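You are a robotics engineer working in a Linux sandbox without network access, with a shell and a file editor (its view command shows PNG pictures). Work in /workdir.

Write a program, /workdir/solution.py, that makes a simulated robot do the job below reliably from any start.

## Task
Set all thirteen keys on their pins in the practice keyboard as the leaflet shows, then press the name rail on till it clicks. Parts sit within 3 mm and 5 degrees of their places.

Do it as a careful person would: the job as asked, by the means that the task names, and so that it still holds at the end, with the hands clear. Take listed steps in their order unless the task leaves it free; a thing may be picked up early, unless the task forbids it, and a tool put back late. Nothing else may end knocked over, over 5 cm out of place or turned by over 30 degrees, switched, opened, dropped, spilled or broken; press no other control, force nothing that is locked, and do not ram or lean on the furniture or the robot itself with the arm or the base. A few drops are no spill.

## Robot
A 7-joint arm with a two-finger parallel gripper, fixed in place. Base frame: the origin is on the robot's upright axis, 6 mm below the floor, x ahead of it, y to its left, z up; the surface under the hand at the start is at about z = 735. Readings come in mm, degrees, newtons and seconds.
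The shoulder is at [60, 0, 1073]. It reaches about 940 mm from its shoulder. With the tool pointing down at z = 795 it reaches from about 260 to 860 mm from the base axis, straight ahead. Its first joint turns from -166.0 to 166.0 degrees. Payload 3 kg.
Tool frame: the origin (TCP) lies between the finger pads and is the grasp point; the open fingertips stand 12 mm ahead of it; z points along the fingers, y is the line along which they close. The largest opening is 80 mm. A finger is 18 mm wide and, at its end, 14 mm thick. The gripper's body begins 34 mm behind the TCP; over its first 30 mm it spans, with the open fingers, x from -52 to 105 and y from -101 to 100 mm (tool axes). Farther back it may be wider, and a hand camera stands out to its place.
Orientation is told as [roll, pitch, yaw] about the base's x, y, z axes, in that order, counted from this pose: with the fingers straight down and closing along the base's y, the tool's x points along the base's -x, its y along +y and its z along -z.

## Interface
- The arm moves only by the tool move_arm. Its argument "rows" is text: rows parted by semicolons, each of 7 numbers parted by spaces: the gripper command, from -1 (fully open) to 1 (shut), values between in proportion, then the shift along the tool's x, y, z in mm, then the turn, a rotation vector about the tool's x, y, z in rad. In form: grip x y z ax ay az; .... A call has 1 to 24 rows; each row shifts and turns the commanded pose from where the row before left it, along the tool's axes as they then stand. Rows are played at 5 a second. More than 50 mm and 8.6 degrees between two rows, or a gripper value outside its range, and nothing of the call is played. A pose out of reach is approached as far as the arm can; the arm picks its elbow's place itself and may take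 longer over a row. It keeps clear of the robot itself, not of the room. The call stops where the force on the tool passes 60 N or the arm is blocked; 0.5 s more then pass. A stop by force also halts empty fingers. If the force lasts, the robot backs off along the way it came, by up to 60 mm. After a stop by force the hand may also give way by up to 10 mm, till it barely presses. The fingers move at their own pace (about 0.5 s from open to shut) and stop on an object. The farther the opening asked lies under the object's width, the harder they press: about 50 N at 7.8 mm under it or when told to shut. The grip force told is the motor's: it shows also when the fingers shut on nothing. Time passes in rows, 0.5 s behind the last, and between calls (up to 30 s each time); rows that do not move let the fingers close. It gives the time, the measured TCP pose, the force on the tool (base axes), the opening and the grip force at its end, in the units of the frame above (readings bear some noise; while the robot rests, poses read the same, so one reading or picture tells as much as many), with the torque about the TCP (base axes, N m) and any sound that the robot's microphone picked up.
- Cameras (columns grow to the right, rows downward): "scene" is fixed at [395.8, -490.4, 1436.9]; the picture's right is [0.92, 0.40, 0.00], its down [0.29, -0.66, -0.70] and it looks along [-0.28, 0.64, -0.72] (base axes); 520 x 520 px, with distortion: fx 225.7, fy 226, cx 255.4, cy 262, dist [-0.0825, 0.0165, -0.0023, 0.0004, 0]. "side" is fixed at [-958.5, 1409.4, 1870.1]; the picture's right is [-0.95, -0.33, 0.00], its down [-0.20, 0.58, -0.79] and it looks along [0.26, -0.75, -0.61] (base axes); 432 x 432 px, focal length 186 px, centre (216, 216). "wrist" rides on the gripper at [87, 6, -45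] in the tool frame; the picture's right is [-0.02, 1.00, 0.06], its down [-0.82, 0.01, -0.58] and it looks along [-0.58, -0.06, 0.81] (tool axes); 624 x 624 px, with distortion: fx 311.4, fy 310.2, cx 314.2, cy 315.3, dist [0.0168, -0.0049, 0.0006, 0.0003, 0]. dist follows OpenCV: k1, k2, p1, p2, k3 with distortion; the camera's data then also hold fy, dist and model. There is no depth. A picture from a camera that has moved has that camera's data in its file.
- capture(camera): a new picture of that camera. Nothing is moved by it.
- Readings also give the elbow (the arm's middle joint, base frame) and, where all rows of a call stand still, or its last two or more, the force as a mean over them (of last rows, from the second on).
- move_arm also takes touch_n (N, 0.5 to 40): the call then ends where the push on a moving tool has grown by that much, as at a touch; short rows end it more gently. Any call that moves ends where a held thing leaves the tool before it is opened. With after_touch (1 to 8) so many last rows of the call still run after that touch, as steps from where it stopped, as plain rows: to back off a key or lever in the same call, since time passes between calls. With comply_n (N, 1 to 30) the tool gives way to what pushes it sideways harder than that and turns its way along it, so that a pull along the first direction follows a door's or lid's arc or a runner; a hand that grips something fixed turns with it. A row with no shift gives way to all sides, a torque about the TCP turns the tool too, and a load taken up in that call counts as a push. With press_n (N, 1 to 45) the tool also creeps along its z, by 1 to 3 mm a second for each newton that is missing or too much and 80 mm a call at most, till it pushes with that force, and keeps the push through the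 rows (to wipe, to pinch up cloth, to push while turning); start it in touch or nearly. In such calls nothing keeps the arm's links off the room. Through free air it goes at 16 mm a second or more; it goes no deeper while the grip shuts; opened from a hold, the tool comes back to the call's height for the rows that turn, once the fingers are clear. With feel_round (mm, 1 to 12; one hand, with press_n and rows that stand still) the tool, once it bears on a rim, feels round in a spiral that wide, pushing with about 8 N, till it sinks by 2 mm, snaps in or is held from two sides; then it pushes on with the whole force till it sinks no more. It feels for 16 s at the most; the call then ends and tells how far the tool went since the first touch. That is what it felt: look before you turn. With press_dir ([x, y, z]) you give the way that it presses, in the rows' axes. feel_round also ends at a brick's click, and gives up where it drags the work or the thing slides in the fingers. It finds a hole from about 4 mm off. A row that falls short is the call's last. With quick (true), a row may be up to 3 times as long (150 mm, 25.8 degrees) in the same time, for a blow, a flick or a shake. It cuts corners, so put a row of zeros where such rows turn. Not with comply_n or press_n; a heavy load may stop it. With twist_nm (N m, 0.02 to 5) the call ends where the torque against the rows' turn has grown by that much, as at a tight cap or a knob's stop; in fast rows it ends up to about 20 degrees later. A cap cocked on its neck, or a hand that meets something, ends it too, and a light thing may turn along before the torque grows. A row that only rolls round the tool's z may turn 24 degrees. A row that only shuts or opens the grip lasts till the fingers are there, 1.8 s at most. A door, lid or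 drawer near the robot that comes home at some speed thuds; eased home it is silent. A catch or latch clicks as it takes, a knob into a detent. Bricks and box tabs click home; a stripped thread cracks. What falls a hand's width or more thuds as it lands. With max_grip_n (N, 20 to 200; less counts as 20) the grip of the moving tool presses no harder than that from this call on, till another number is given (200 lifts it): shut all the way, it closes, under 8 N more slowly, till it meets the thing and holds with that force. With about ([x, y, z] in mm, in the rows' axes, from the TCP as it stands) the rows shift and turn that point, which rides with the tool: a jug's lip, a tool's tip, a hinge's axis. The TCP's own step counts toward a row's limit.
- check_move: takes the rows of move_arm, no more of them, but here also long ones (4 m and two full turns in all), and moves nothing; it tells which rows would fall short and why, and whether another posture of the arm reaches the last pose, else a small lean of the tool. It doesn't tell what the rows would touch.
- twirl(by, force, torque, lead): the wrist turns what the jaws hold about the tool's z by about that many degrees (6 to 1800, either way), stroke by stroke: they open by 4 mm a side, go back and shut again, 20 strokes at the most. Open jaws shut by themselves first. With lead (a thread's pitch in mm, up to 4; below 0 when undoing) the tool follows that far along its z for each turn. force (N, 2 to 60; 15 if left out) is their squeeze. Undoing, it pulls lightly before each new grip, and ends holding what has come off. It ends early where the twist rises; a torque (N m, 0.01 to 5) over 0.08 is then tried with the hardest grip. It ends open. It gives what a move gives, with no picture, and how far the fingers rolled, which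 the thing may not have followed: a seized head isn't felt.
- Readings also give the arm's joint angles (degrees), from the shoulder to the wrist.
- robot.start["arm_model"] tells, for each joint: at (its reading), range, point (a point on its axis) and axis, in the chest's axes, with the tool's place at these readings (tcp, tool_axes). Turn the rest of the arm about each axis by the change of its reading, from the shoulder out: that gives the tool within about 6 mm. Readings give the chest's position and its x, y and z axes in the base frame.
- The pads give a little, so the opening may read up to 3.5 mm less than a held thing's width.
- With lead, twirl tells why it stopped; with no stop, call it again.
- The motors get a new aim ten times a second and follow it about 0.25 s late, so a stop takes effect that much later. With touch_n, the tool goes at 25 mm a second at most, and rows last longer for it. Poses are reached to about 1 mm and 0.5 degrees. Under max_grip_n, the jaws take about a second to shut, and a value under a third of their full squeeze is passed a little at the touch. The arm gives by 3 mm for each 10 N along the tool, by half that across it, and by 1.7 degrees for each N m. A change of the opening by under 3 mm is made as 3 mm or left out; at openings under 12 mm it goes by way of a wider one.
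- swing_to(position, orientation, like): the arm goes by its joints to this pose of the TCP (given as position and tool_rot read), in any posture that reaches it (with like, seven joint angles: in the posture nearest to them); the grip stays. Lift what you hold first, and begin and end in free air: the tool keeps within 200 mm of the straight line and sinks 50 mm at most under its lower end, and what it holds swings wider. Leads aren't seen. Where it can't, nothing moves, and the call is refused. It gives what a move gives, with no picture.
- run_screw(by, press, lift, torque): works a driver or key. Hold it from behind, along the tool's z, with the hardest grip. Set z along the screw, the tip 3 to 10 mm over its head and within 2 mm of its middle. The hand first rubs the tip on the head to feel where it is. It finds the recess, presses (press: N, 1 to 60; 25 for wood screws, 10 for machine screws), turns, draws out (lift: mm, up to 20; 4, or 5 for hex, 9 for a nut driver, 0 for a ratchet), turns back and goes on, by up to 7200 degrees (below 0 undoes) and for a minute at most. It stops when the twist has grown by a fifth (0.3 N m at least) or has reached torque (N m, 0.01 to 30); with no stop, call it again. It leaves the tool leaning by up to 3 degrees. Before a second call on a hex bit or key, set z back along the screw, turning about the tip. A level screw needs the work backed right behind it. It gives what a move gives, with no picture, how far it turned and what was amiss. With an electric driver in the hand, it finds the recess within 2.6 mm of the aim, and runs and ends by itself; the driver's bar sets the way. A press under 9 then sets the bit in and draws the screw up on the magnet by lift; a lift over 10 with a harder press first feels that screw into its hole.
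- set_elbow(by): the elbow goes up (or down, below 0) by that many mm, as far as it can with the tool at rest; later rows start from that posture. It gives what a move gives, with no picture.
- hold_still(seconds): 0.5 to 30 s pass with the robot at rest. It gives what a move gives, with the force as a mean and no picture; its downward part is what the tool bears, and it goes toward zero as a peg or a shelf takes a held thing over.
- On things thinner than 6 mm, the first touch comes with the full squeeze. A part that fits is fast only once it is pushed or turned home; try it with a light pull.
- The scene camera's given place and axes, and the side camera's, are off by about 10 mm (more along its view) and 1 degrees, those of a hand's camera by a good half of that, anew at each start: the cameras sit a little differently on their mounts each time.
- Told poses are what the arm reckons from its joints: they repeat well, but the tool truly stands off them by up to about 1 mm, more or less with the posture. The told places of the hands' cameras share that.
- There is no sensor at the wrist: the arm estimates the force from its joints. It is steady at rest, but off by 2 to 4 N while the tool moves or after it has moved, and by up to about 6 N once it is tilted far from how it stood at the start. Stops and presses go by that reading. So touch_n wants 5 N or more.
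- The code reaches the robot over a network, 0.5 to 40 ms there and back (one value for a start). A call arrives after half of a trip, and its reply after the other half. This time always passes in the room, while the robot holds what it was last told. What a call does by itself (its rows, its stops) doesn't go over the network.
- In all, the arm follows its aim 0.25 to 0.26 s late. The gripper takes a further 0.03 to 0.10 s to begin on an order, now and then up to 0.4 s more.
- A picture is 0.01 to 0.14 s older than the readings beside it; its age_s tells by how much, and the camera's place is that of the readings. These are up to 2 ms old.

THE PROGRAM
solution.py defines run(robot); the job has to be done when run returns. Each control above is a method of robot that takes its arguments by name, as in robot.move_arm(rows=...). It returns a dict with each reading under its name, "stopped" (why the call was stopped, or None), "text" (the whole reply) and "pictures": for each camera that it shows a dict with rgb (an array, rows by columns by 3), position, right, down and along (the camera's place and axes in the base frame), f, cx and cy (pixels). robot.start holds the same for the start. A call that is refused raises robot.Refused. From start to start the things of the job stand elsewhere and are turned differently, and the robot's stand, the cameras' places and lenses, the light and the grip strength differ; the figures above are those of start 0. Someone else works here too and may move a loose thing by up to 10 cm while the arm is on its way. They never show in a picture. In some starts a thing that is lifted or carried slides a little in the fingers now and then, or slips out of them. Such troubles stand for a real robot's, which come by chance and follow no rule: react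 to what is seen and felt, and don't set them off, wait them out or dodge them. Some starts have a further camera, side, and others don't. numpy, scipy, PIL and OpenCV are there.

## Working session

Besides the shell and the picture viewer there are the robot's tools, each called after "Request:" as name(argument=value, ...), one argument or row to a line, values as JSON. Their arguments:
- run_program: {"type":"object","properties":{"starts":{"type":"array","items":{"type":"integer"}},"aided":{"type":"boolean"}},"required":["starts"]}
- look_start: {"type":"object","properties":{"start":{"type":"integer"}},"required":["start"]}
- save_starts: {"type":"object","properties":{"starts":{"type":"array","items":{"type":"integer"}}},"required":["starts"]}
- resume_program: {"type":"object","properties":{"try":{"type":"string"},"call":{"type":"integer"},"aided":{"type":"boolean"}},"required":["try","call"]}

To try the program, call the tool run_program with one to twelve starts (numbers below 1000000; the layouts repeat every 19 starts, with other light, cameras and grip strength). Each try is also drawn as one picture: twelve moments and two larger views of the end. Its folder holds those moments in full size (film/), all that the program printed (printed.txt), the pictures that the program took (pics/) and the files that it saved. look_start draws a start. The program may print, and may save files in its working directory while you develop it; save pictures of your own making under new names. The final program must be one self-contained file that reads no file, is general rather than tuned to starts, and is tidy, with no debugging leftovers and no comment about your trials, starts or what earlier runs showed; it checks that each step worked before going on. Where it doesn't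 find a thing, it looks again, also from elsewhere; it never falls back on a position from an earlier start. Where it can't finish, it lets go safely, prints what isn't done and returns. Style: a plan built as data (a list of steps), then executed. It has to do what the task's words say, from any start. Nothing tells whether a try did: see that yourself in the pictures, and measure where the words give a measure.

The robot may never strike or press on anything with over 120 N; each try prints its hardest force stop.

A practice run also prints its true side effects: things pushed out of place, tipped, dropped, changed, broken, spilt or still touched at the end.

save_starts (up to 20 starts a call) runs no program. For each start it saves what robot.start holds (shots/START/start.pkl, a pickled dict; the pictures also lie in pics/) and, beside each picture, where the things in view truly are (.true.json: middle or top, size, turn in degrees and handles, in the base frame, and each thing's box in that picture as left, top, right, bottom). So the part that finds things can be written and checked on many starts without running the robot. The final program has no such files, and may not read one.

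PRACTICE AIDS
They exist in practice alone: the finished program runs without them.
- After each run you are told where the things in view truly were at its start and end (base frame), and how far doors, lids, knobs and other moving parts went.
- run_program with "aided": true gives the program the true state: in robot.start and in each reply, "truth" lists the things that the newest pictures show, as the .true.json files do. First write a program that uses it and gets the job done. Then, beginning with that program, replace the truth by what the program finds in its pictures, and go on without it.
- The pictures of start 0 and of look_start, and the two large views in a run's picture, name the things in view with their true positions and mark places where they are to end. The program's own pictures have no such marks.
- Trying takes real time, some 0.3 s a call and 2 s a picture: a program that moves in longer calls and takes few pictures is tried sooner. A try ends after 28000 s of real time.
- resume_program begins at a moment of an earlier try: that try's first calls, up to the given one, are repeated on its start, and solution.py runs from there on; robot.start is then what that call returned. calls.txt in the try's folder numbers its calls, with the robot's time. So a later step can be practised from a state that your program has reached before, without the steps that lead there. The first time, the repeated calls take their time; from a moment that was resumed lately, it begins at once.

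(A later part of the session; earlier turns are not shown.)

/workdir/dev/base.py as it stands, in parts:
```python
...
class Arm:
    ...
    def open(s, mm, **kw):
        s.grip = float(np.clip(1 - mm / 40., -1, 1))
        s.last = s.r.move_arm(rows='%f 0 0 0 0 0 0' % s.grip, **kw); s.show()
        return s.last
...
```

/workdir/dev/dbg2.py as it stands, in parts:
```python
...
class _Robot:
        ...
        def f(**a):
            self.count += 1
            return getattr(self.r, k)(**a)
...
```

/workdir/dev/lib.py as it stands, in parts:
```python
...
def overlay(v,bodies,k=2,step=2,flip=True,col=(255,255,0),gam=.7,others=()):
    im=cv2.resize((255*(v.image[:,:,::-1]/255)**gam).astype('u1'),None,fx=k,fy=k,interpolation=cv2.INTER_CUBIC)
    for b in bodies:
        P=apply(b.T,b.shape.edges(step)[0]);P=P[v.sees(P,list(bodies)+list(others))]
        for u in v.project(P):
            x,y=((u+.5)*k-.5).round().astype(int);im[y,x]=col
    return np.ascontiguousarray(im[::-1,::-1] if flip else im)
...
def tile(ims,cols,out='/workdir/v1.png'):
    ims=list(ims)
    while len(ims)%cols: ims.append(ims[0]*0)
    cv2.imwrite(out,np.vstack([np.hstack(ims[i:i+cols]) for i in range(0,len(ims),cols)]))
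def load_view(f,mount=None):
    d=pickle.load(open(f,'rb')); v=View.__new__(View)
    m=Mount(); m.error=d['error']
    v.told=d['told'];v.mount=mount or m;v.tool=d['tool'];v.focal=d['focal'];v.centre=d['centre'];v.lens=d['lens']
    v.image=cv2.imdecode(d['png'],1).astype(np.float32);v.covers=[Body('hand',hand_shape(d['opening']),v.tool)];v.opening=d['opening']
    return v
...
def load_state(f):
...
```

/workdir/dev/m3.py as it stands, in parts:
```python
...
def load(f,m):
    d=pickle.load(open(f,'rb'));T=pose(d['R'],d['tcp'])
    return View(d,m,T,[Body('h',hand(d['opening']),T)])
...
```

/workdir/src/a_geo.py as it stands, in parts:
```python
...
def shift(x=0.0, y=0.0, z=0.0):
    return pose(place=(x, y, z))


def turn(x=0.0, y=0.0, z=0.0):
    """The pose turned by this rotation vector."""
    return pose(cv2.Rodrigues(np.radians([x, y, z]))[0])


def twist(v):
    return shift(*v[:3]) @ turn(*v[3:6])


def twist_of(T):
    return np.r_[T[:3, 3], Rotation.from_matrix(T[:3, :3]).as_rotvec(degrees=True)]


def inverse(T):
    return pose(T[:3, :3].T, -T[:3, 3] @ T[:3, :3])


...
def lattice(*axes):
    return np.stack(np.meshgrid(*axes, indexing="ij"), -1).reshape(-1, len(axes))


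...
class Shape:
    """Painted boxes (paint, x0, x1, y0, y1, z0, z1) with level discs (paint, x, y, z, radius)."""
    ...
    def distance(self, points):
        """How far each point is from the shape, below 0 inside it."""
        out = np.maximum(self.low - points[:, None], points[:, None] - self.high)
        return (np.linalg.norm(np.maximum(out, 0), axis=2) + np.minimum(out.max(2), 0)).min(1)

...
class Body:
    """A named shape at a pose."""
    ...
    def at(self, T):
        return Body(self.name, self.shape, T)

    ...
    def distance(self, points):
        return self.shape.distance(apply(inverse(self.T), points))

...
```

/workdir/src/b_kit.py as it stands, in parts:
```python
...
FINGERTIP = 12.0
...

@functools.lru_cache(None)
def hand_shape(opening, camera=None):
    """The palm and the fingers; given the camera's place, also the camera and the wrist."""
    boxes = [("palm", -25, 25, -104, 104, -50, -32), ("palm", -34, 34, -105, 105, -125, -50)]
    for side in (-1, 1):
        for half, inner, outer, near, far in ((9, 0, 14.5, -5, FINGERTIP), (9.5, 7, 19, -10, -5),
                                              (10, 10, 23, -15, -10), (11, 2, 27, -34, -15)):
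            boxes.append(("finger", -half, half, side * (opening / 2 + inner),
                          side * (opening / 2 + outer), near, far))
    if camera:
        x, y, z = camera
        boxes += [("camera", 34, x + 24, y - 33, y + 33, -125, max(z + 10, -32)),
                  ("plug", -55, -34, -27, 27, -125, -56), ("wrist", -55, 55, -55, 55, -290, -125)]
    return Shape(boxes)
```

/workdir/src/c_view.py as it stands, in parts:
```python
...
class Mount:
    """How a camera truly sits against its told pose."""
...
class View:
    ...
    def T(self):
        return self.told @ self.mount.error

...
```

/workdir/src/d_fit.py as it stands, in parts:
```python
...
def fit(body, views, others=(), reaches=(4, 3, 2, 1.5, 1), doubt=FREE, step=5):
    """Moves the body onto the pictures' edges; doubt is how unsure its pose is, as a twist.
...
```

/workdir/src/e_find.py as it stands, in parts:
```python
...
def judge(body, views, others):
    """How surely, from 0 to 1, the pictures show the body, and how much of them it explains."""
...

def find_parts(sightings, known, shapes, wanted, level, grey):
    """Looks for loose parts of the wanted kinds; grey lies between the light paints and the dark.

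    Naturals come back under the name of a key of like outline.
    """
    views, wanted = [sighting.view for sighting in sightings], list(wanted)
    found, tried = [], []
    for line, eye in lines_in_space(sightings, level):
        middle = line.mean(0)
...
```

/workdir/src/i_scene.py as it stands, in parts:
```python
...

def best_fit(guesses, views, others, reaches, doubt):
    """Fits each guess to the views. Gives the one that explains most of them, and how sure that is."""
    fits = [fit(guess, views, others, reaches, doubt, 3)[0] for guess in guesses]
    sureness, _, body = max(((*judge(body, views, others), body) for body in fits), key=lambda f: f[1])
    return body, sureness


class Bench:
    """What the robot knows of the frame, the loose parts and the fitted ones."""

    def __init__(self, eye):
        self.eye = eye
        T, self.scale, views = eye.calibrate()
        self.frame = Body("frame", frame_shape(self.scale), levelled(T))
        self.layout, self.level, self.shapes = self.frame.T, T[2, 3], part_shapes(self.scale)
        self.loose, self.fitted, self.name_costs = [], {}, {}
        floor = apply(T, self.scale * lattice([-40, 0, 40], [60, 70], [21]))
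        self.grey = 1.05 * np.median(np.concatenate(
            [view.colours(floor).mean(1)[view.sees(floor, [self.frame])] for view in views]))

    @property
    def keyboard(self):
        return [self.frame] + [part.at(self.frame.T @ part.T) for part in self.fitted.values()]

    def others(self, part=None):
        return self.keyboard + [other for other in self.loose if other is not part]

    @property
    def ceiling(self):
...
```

View /workdir/v1.png

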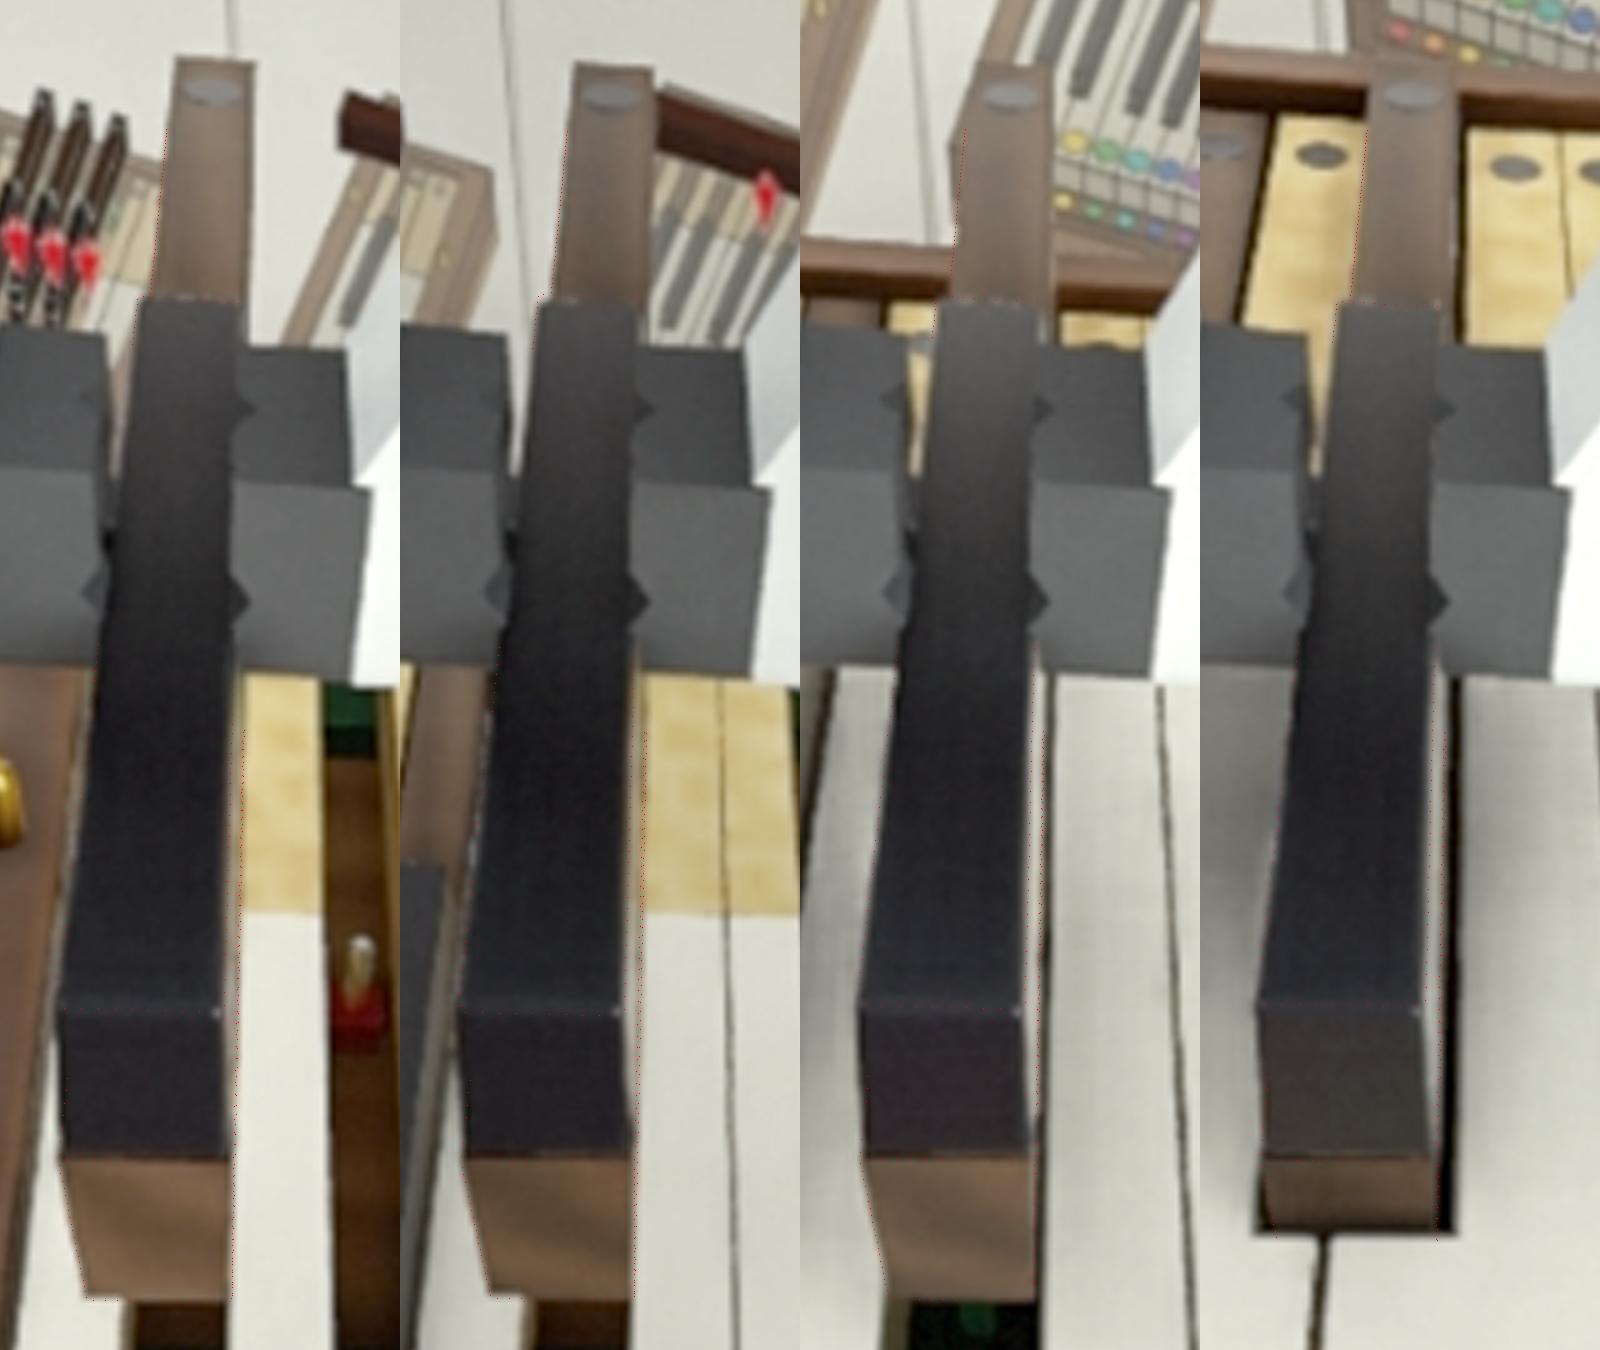

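```bash
cd /workdir && cat > dev/t8.py <<'EOF'
exec(open('/workdir/dev/lib.py').read())
r='runs/012_start1/'
ims=[]
for n in (2,5):
    v=load_view(r+'v%03d.pkl'%n)
    h=v.covers[0];v.covers=[]
    ims.append(overlay(v,[h],k=3,step=.3,col=(0,0,255),gam=1.5)[0:800])
tile(ims,1)
EOF
python3 dev/t8.py
```

```text
(no output)
```

View /workdir/v1.png

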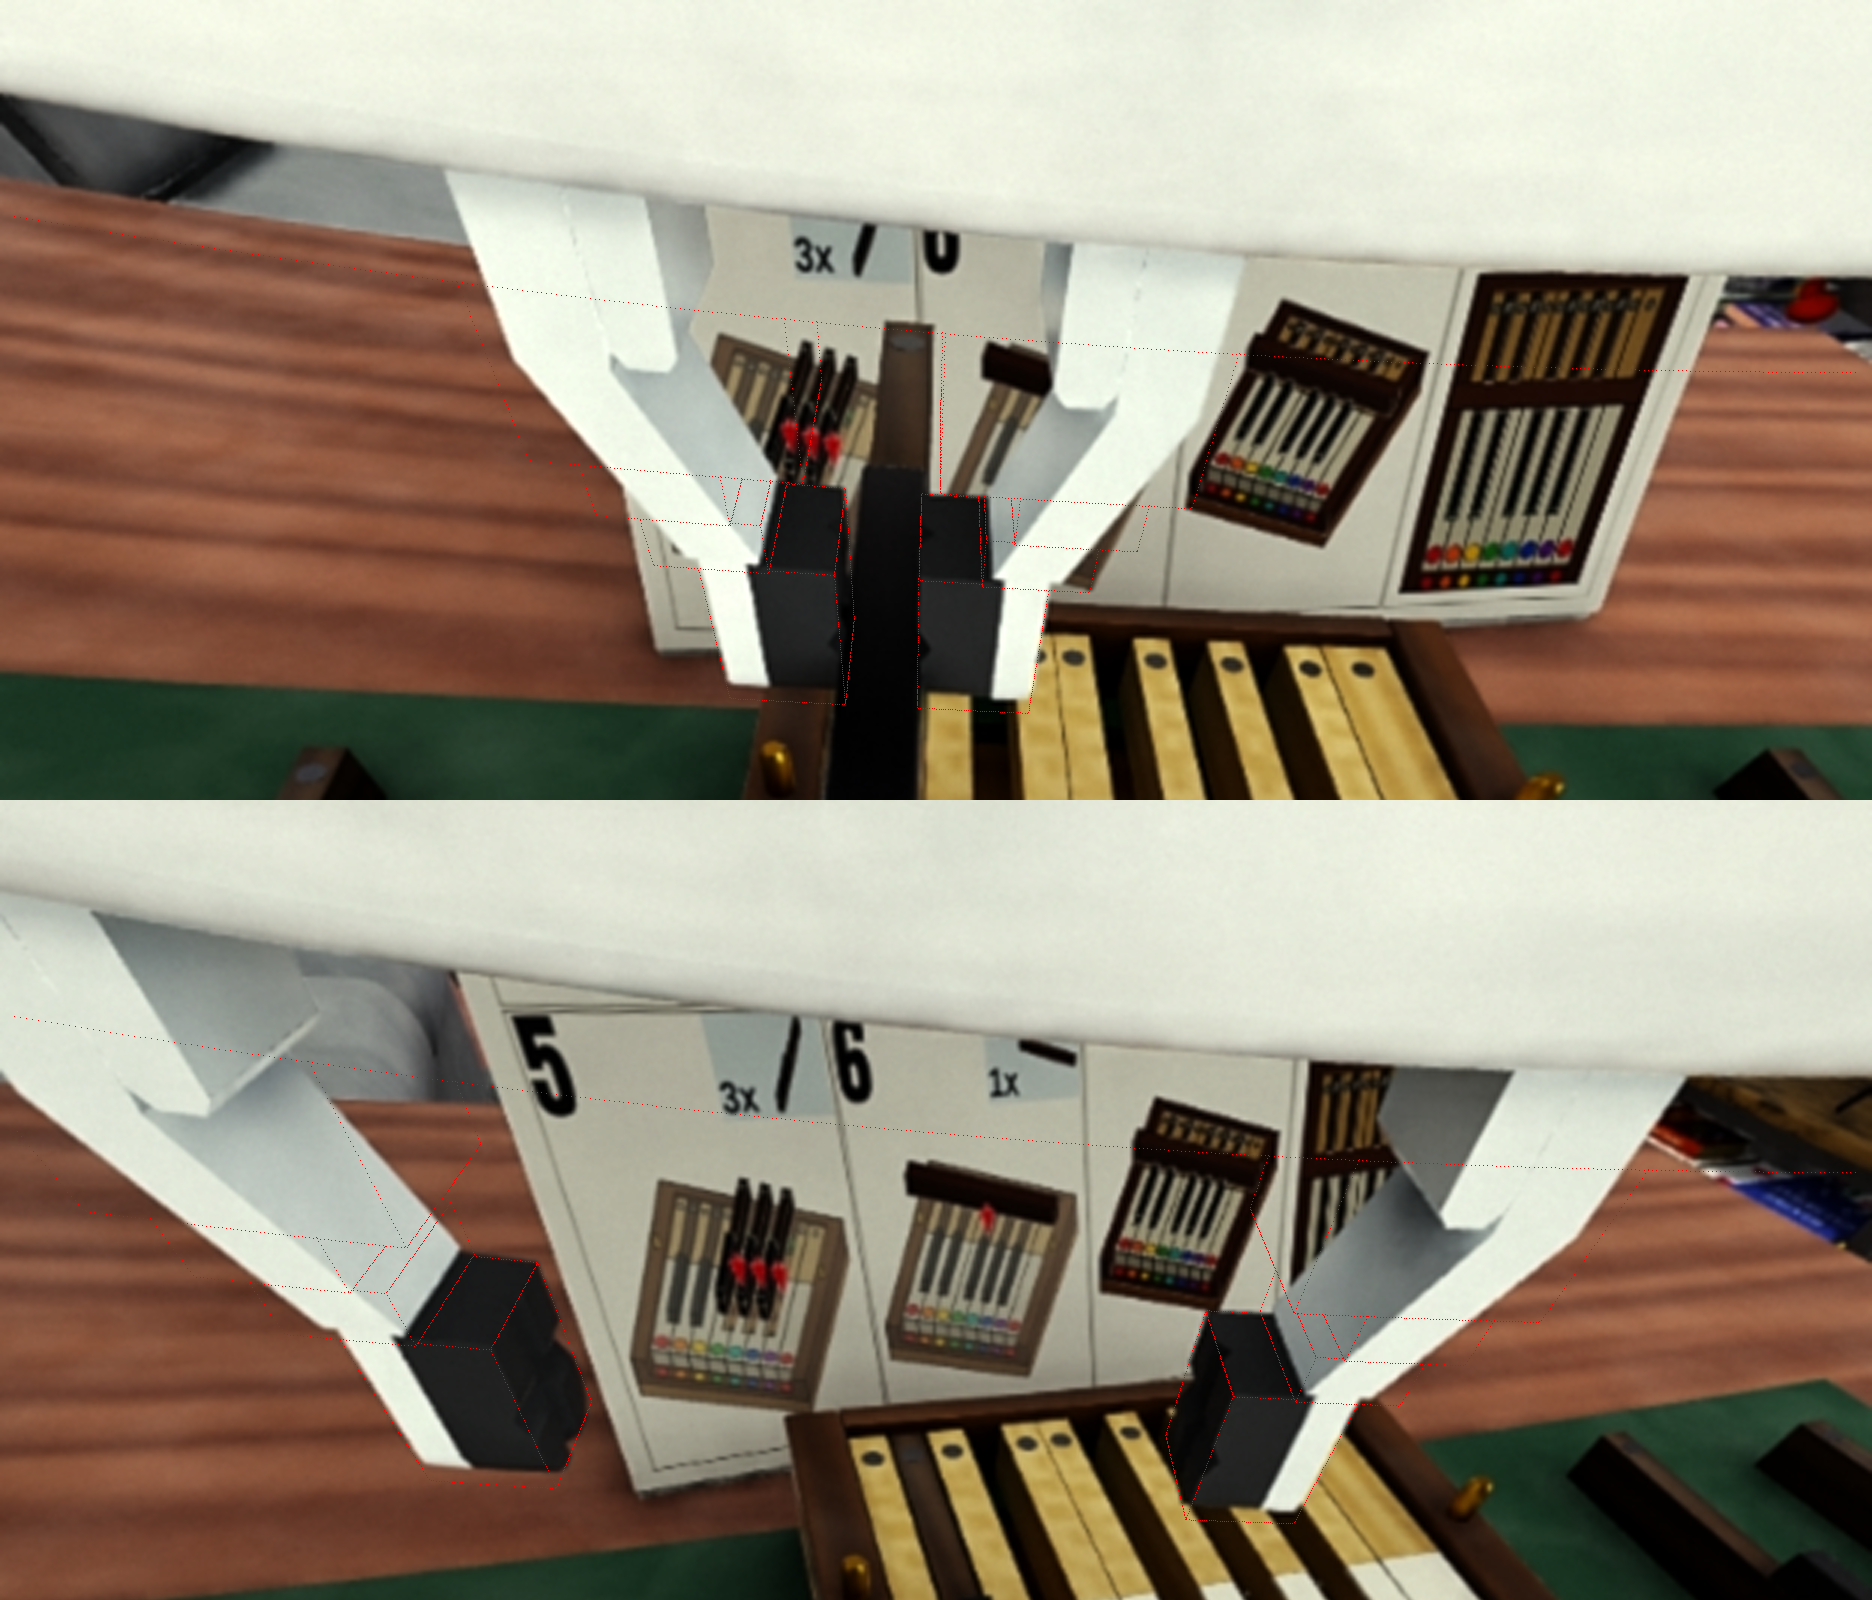

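```bash
cd /workdir && cat > dev/t8.py <<'EOF'
exec(open('/workdir/dev/lib.py').read())
ims=[]
for r in sorted(glob.glob('runs/009*'))+['runs/011_start1']:
    F,s,err,told=pickle.load(open(r+'/cal.pkl','rb')); m=Mount(); m.error=err
    vs=[load_view(f,m) for f in sorted(glob.glob(r+'/v*.pkl'))[:20]]
    im=np.median([v.image for v in vs],0); v=vs[-1]; v.image=im.astype('f4')
    print(r,(told@err)[:3,3])
    h=v.covers[0];v.covers=[]
    ims.append(overlay(v,[h],k=1.5,step=.3,col=(0,0,255),gam=1.5)[0:420])
tile(ims,2)
EOF
python3 - <<'EOF'
import re
p='/workdir/src/b_kit.py';s=open(p).read()
a=s.index('@functools.lru_cache(None)\ndef hand_shape')
s=s[:a]+'''@functools.lru_cache(None)
def hand_shape(opening, camera=None):
    """What of the hand blocks the camera's view; given the camera's place, all that can bump."""
    boxes = [("palm", -12, 12, -104, 104, -60, -35)]
    for side in (-1, 1):
        for half, inner, outer, near, far in ((9, 0, 14.5, -5, FINGERTIP), (9.5, 7, 19, -10, -5),
                                              (10, 10, 23, -15, -10), (11, 11, 27, -35, -15)):
            boxes.append(("finger", -half, half, side * (opening / 2 + inner),
                          side * (opening / 2 + outer), near, far))
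    if camera:
        x, y, z = camera
        boxes += [("palm", -25, 25, -104, 104, -50, -32), ("palm", -34, 34, -105, 105, -125, -50),
                  ("camera", 34, x + 24, y - 33, y + 33, -125, max(z + 10, -32)),
                  ("plug", -55, -34, -27, 27, -125, -56), ("wrist", -55, 55, -55, 55, -290, -125)]
    return Shape(boxes)
'''
open(p,'w').write(s)
EOF
python3 dev/t8.py
```

```text
runs/009_start10 [ 90.17   0.06 -53.74]
runs/009_start12 [ 85.01   9.47 -42.25]
runs/009_start14 [ 96.17   5.65 -51.38]
runs/009_start4 [ 84.23  -6.88 -46.96]
runs/009_start8 [ 87.63   4.86 -48.64]
runs/009_start9 [ 92.92   3.6  -49.77]
runs/011_start1 [ 90.52  -5.57 -54.15]
```

View /workdir/v1.png

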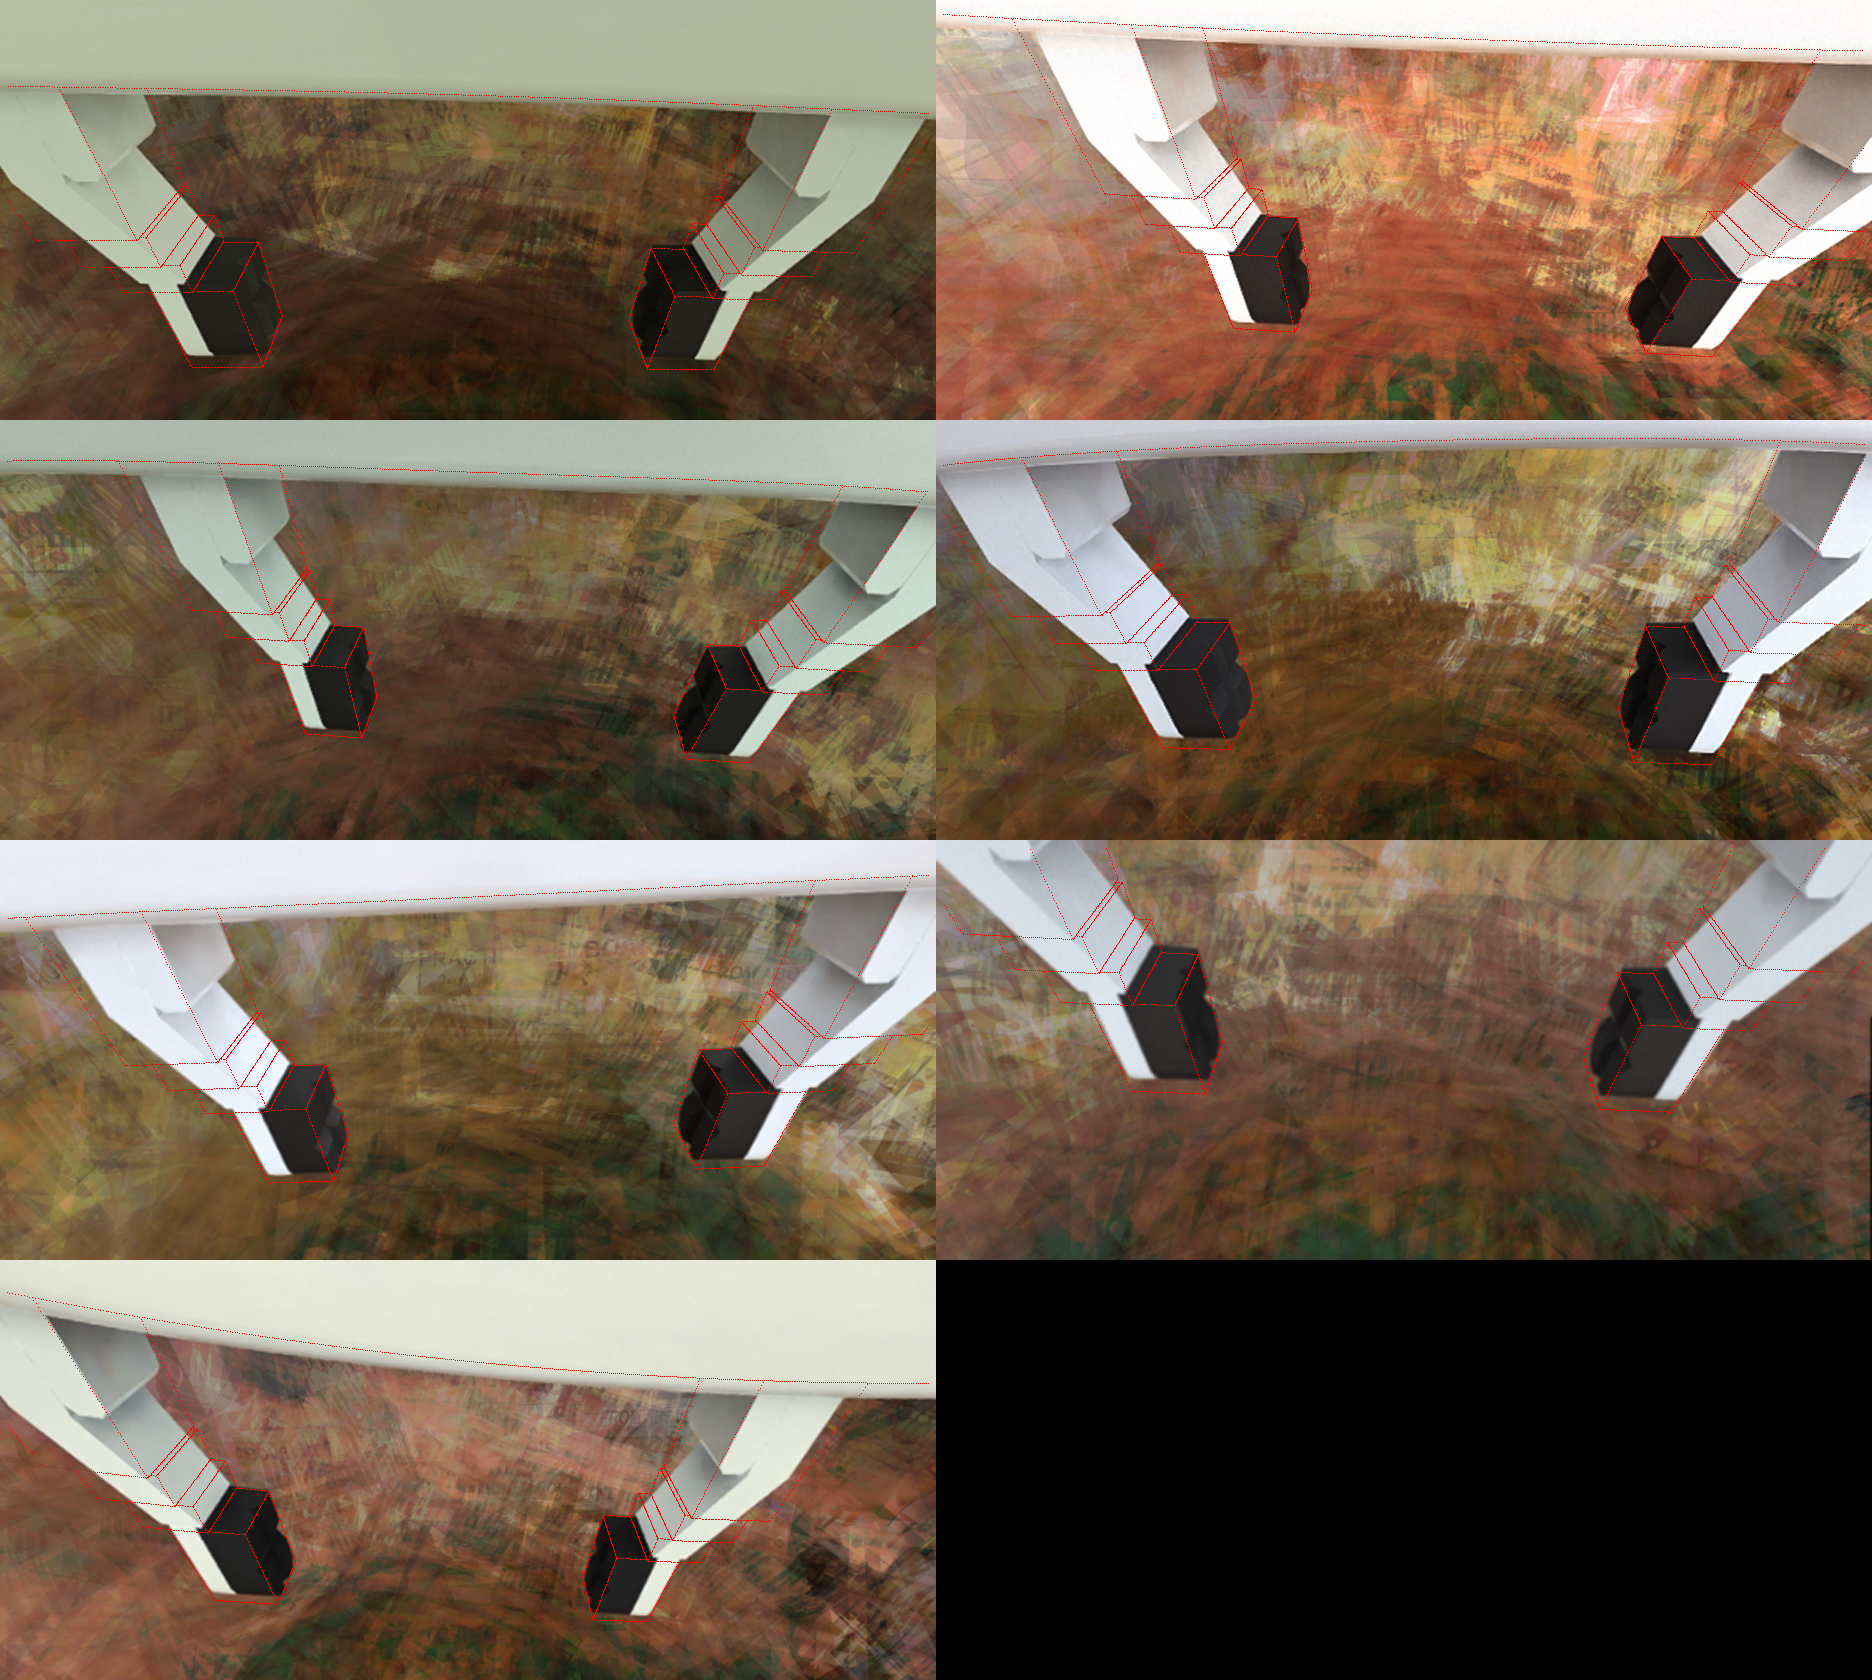

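```bash
cd /workdir && sed -i 's/boxes = \[("palm", -12, 12, -104, 104, -60, -35)\]/boxes = [("palm", -12, 12, -104, 104, -60, -34)]/; s/(11, 11, 27, -35, -15)/(11, 11, 27, -34, -15)/' src/b_kit.py
grep -E '^(PICK|measure_held|   \[view)' runs/011_start1/printed.txt | grep -B1 -E '^(PICK|measure_held)' | grep -v '^--' | cut -c1-150 | head -90
```

```text
   [view 19]
PICK C grip [-4.3, -40.0, 16.7, -127.3, 127.3, 0.0] w 12.4 d 5.5 cost 0.0 op 21.4 polar [ 36. 458. 760.   5.   0.  -0.] goal [-76.6, 3.7, 48.4, 0.0, 0
   [view 22]
measure_held [-0.17 -0.61 -2.28 -2.95  0.41  0.29] sure 0.67 (1.8s)
   [view 23]
measure_held [-0.23 -0.64 -2.32 -3.01  0.62  0.33] sure 0.70 (2.0s)
   [view 24]
measure_held [-0.24 -0.65 -2.27 -3.    0.65  0.35] sure 0.70 (0.0s)
   [view 25]
PICK D grip [0.0, -40.0, 16.7, -127.3, 127.3, 0.0] w 12.4 d 5.5 cost 0.0 op 21.4 polar [ 90. 693. 760. -49.  -0.  -0.] goal [-54.6, 3.4, 45.3, 0.0, 0.
   [view 28]
measure_held [-0.05 -0.97 -4.29 -4.43  0.11  0.07] sure 0.58 (1.9s)
   [view 29]
measure_held [ 0.03 -0.82 -4.42 -4.33  0.05  0.06] sure 0.62 (1.9s)
   [view 30]
measure_held [-0.02 -0.82 -4.45 -4.34 -0.03  0.11] sure 0.64 (2.0s)
   [view 31]
PICK E grip [4.3, -40.0, 16.7, -127.3, 127.3, 0.0] w 12.4 d 5.5 cost 0.0 op 21.4 polar [ 80. 568. 760. -24.  -0.  -0.] goal [-32.3, 3.4, 45.3, 0.0, 0.
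   [view 34]
measure_held [ 0.15  0.5  -0.02  0.17 -0.35  0.  ] sure 0.59 (2.0s)
   [view 35]
measure_held [ 0.08  0.51 -0.02  0.18 -0.48  0.06] sure 0.60 (1.9s)
   [view 36]
measure_held [ 0.14  0.49 -0.01  0.14 -0.63  0.04] sure 0.66 (1.8s)
   [view 39]
PICK sharp grip [0.0, -20.0, 13.8, -127.3, 127.3, 0.0] w 11.2 d 14.0 cost 1.0 op 20.2 polar [ 42. 490. 762. 185.  -0.   0.] goal [240.0, 20.0, 15.8, 0
   [view 42]
measure_held [-0.28  2.66 -3.28  0.64  0.39 -0.23] sure 0.51 (2.2s)
   [view 43]
measure_held [ 0.08  2.1  -1.7   0.81 -0.66  0.04] sure 0.53 (1.9s)
   [view 48]
PICK F grip [0.0, -100.0, 16.7, 127.3, 127.3, -0.0] w 20.9 d 5.5 cost 5.0 op 25.9 polar [ 45. 596. 760. -14.  -0.  -0.] goal [-10.7, 3.4, 45.6, 0.0, 0
   [view 51]
measure_held [-0.19  0.13 -1.02 -0.73 -0.05  0.07] sure 0.56 (1.8s)
   [view 52]
measure_held [-0.07 -0.09 -1.07 -0.67 -0.4   0.06] sure 0.57 (1.8s)
   [view 53]
measure_held [-0.   -0.18 -0.89 -0.51 -0.59  0.05] sure 0.67 (1.7s)
   [view 54]
PICK G grip [-1.6, -40.0, 16.7, -127.3, 127.3, 0.0] w 11.4 d 5.5 cost 0.0 op 20.4 polar [ 19. 491. 759.  22.   0.  -0.] goal [11.2, 3.5, 45.8, 0.0, 0.
   [view 57]
measure_held [ 0.16 -0.56 -0.55 -0.19 -0.71  0.1 ] sure 0.53 (1.8s)
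   [view 58]
measure_held [ 0.12 -0.49 -0.61 -0.13 -1.    0.14] sure 0.63 (2.1s)
   [view 59]
measure_held [ 0.16 -0.54 -0.51 -0.12 -0.94  0.1 ] sure 0.63 (2.1s)
   [view 60]
PICK A grip [1.6, -40.0, 16.7, -127.3, 127.3, 0.0] w 11.4 d 5.5 cost 0.0 op 20.4 polar [ 29. 466. 759.  12.   0.  -0.] goal [33.0, 3.7, 45.8, 0.0, 0.0
   [view 63]
measure_held [ 0.15 -0.2  -0.55 -0.31  0.18 -0.06] sure 0.62 (1.8s)
   [view 64]
measure_held [ 0.01 -0.18 -0.58 -0.29  0.24  0.04] sure 0.63 (1.7s)
   [view 65]
measure_held [-0.   -0.21 -0.55 -0.33  0.36  0.04] sure 0.64 (1.8s)
   [view 66]
PICK B grip [4.8, -40.0, 16.7, -127.3, 127.3, 0.0] w 11.4 d 5.5 cost 0.0 op 20.4 polar [ 94. 760. 760. -53.  -0.  -0.] goal [54.7, 3.4, 45.6, 0.0, 0.0
   [view 71]
PICK B grip [4.8, -40.0, 16.7, -127.3, 127.3, 0.0] w 11.4 d 5.5 cost 0.0 op 20.4 polar [ 94. 760. 759. -53.  -0.  -0.] goal [54.7, 3.4, 45.6, 0.0, 0.0
   [view 74]
measure_held [ 0.08 -0.46  0.23 -0.12 -0.26  0.15] sure 0.59 (2.0s)
   [view 75]
measure_held [-0.01 -0.44  0.17 -0.13 -0.4   0.22] sure 0.68 (1.9s)
   [view 76]
measure_held [ 0.03 -0.37  0.2   0.02 -0.35  0.16] sure 0.69 (1.9s)
   [view 77]
measure_held [ 0.04 -0.41  0.22 -0.02 -0.34  0.14] sure 0.67 (2.1s)
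   [view 78]
measure_held [ 0.06 -0.42  0.23 -0.03 -0.33  0.11] sure 0.67 (2.0s)
   [view 79]
PICK high C grip [0.0, -40.0, 16.7, -127.3, 127.3, 0.0] w 20.9 d 5.5 cost 0.0 op 29.9 polar [ 87. 657. 759. -46.  -0.  -0.] goal [76.8, 3.4, 48.8, 0.0
   [view 82]
measure_held [-0.07  0.06 -0.51 -0.43 -0.28  0.35] sure 0.66 (2.1s)
   [view 83]
measure_held [-0.07  0.1  -0.56 -0.41 -0.4   0.34] sure 0.66 (1.9s)
   [view 84]
measure_held [-0.02  0.09 -0.53 -0.4  -0.29  0.27] sure 0.65 (2.0s)
   [view 85]
PICK sharp grip [0.0, -40.0, 22.3, -127.3, 127.3, 0.0] w 10.4 d 5.5 cost 0.0 op 19.4 polar [ 92. 729. 770. -51.  -0.  -0.] goal [-67.2, 27.7, 51.2, 0.
   [view 88]
measure_held [ 0.32  0.23 -0.18  0.26 -0.56  0.02] sure 0.60 (1.9s)
   [view 89]
measure_held [ 0.22 -0.6  -0.11 -1.2   0.25  0.2 ] sure 0.61 (1.8s)
   [view 90]
measure_held [ 0.13 -1.18  0.26 -1.37  0.8   0.24] sure 0.50 (1.9s)
   [view 91]
PICK sharp grip [0.0, -40.0, 22.3, -127.3, 127.3, 0.0] w 10.4 d 5.5 cost 0.0 op 19.4 polar [ 24. 477. 770.  17.   0.  -0.] goal [-67.7, 27.6, 51.3, 0.
   [view 94]
measure_held [ 0.37  0.33  0.02  0.2  -0.11 -0.  ] sure 0.60 (1.0s)
   [view 95]
measure_held [ 0.44 -0.63  1.26 -0.44  0.26  0.11] sure 0.56 (1.4s)
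```

```bash
cd /workdir && cat >> src/d_fit.py <<'EOF'
EOF
python3 - <<'EOF'
p='/workdir/src/e_find.py';s=open(p).read()
s=s.replace('''def find_parts(''','''def best_fit(guesses, views, others, reaches, doubt):
    """Fits each guess to the views. Gives the one that explains most of them, and how sure that is."""
    fits = [fit(guess, views, others, reaches, doubt, 3)[0] for guess in guesses]
    sureness, _, body = max(((*judge(body, views, others), body) for body in fits), key=lambda f: f[1])
    return body, sureness


def find_in_fingers(held, view, others):
    """Finds a held part, last known at this pose on the tool, that may have slid or turned since.

    Gives it with its pose on the tool now, and how sure that is.
    """
    pads = shift(z=FINGERTIP - 3)
    doubt = (1, 4, 3, 3, 0.7, 0.5) if abs(held.T[1, 0]) > 0.5 else (3, 4, 1, 0.5, 0.7, 3)
    best = (-np.inf, held, 0.0)
    for x, z, tilt in itertools.product(range(-15, 16, 5), (0, 2.5), range(-24, 25, 4)):
        guess = held.at(view.tool @ pads @ shift(x, 0, z) @ turn(y=tilt) @ inverse(pads) @ held.T)
        part = fit(guess, [view], (), (3, 2, 1.5, 1, 0.7, 0.5, 0.4)[2 * (x == z == tilt == 0):], doubt, 3)[0]
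        found = part.at(inverse(view.tool) @ part.T)
        slide = twist_of(inverse(pads) @ found.T @ inverse(held.T) @ pads)
        if found.distance(lattice([-6, 6], [0], [FINGERTIP - 1])).min() < 0 and slide[2] > -8:
            sureness, explained = judge(part, [view], others)
            worth = explained * (1 - min(0.05 * np.linalg.norm(slide[[0, 2, 4]]), 0.2))
            best = max(best, (worth, found, sureness), key=lambda entry: entry[0])
    return best[1:]


def find_parts(''',1)
open(p,'w').write(s)
p='/workdir/src/i_scene.py';s=open(p).read()
a=s.index('def best_fit');b=s.index('class Bench')
s=s[:a]+s[b:]
open(p,'w').write(s)
EOF
cat > dev/t9.py <<'EOF'
exec(open('/workdir/dev/lib.py').read())
arm,b,place=load_state('runs/012_start1/s0271.pkl')
kb=[k for k in b.keyboard if k.name!='sharp']
G=lambda x,y,z,s=-1:twist([x,y,z,127.28*s,127.28,0])
cases=[('012',n,'sharp',G(0,-40,22.2),kb) for n in (2,3,4,9,10,11,12)]+[('011',n,'sharp',G(0,-20,13.8),[]) for n in (42,43)]+[('011',n,'C',G(-4.3,-40,16.7),kb[:1]) for n in (22,24)]+[('011',n,'D',G(0,-40,16.7),kb[:2]) for n in (28,30)]+[('011',n,'F',G(0,-100,16.7,1),kb[:4]) for n in (51,53)]+[('011',n,'B',G(4.8,-40,16.7),kb[:7]) for n in (74,78)]
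rng=np.random.default_rng(0)
for r,n,name,g,oth in cases:
    v=load_view('runs/%s_start1/v%03d.pkl'%(r,n))
    h=Body(name,b.shapes[name],inverse(g))
    t=time.time();f,su=find_in_fingers(h,v,oth)
    print(r,n,name,twist_of(g@f.T),'%.2f'%su,'%.1fs'%(time.time()-t),end='  | ')
    for k in range(4):
        d=[rng.uniform(-12,12),0,rng.uniform(-3,0),0,rng.uniform(-15,15),0]
        f2,s2=find_in_fingers(f.at(shift(z=9)@twist(d)@shift(z=-9)@f.T),v,oth)
        print(twist_of(inverse(f.T)@f2.T)[[1,2,3]].round(1),end=' ')
    print(flush=True)
EOF
python3 dev/t9.py
```

```text
012 2 sharp [ 0.16 -0.62  0.04 -0.2  -0.44  0.03] 0.71 2.6s  | [-0.1  0.1 -0. ] [-0.  0. -0.] [-0.  0. -0.] [-0.1  0.1 -0. ] 
012 3 sharp [ 0.19 -0.86  0.42 -0.36 -0.32 -0.01] 0.67 2.5s  | [-0.  -0.   0.1] [-0.1  0.1 -0. ] [-0.2  0.3 -0.1] [-0.   0.1 -0. ] 
012 4 sharp [ 0.2  -0.76  0.3  -0.29 -0.45  0.02] 0.61 2.5s  | [ 0. -0.  0.] [ 0.1 -0.1  0. ] [-0.  0. -0.] [-0.1  0.1 -0. ] 
012 9 sharp [ 0.25 -0.33 -0.41 -0.32 -0.72  0.05] 0.66 2.6s  | [ 0. -0.  0.] [ 0. -0.  0.] [-0. -0.  0.] [ 0.1 -0.1  0.1] 
012 10 sharp [ 0.17 -0.71  0.13 -0.6  -0.55  0.09] 0.65 2.4s  | [-0.  0.  0.] [ 0.1 -0.1  0.1] [ 0.5  0.1 -0.2] [-0.1  0.1 -0.1] 
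012 11 sharp [ 0.4  -1.    0.66 -0.78 -0.64  0.02] 0.59 2.5s  | [-0.4  0.2 -0. ] [-0.4  0.2 -0.1] [-0.1 -0.   0.1] [-0.4  0.2 -0.1] 
012 12 sharp [ 0.31 -0.98  0.69 -0.94 -0.56  0.1 ] 0.66 2.4s  | [ 0.  -0.1  0. ] [-0.1  0.1 -0. ] [ 0.1 -0.1  0. ] [-0.1  0.1 -0. ] 
011 42 sharp [ 0.1   1.58 -0.    0.32 -0.22 -0.05] 0.62 2.6s  | [ 0. -0.  0.] [-0. -0.  0.] [-0.  0. -0.] [ 0. -0.  0.] 
011 43 sharp [ 0.16  1.53  0.    0.27 -0.36  0.02] 0.64 2.5s  | [-0.  0.  0.] [ 0. -0.  0.] [-0.  0. -0.] [-0.  0.  0.] 
011 22 C [-0.23 -0.54 -2.16 -2.78  0.37  0.3 ] 0.67 2.9s  | [-0.  0. -0.] [-0.  0. -0.] [-0.  0. -0.] [-0.  0. -0.] 
011 24 C [-0.23 -0.59 -2.05 -2.8   0.42  0.34] 0.72 2.9s  | [-0.  0. -0.] [-0. -0. -0.] [-0.  0. -0.] [-0. -0. -0.] 
011 28 D [ 0.03 -0.92 -4.18 -4.3   0.07  0.03] 0.59 2.9s  | [-0.  0. -0.] [ 0. -0.  0.] [-0.  0. -0.] [-0.  0. -0.] 
011 30 D [ 0.07 -0.79 -4.3  -4.2  -0.04  0.06] 0.70 3.2s  | [ 0. -0.  0.] [ 0. -0.  0.] [ 0. -0.  0.] [-0.  0.  0.] 
011 51 F [-0.2   0.14 -0.79 -0.57 -0.07  0.08] 0.56 2.7s  | [ 0.  -0.2 -0.2] [0.  0.1 0.1] [0. 0. 0.] [ 0.1  0.  -0. ] 
011 53 F [-0.03 -0.11 -0.81 -0.46 -0.39  0.04] 0.67 2.8s  | [ 0. -0. -0.] [-0. -0. -0.] [-0. -0.  0.] [-0.1 -0.2 -0.1] 
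011 74 B [ 0.01 -0.45  0.15 -0.13 -0.2   0.2 ] 0.63 3.3s  | [-0. -0. -0.] [-0.  0. -0.] [-0. -0. -0.] [-0. -0. -0.] 
011 78 B [ 0.12 -0.4   0.23  0.02 -0.35  0.08] 0.74 3.3s  | [-0.  0. -0.] [-0. -0. -0.] [-0. -0. -0.] [-0. -0. -0.] 
```

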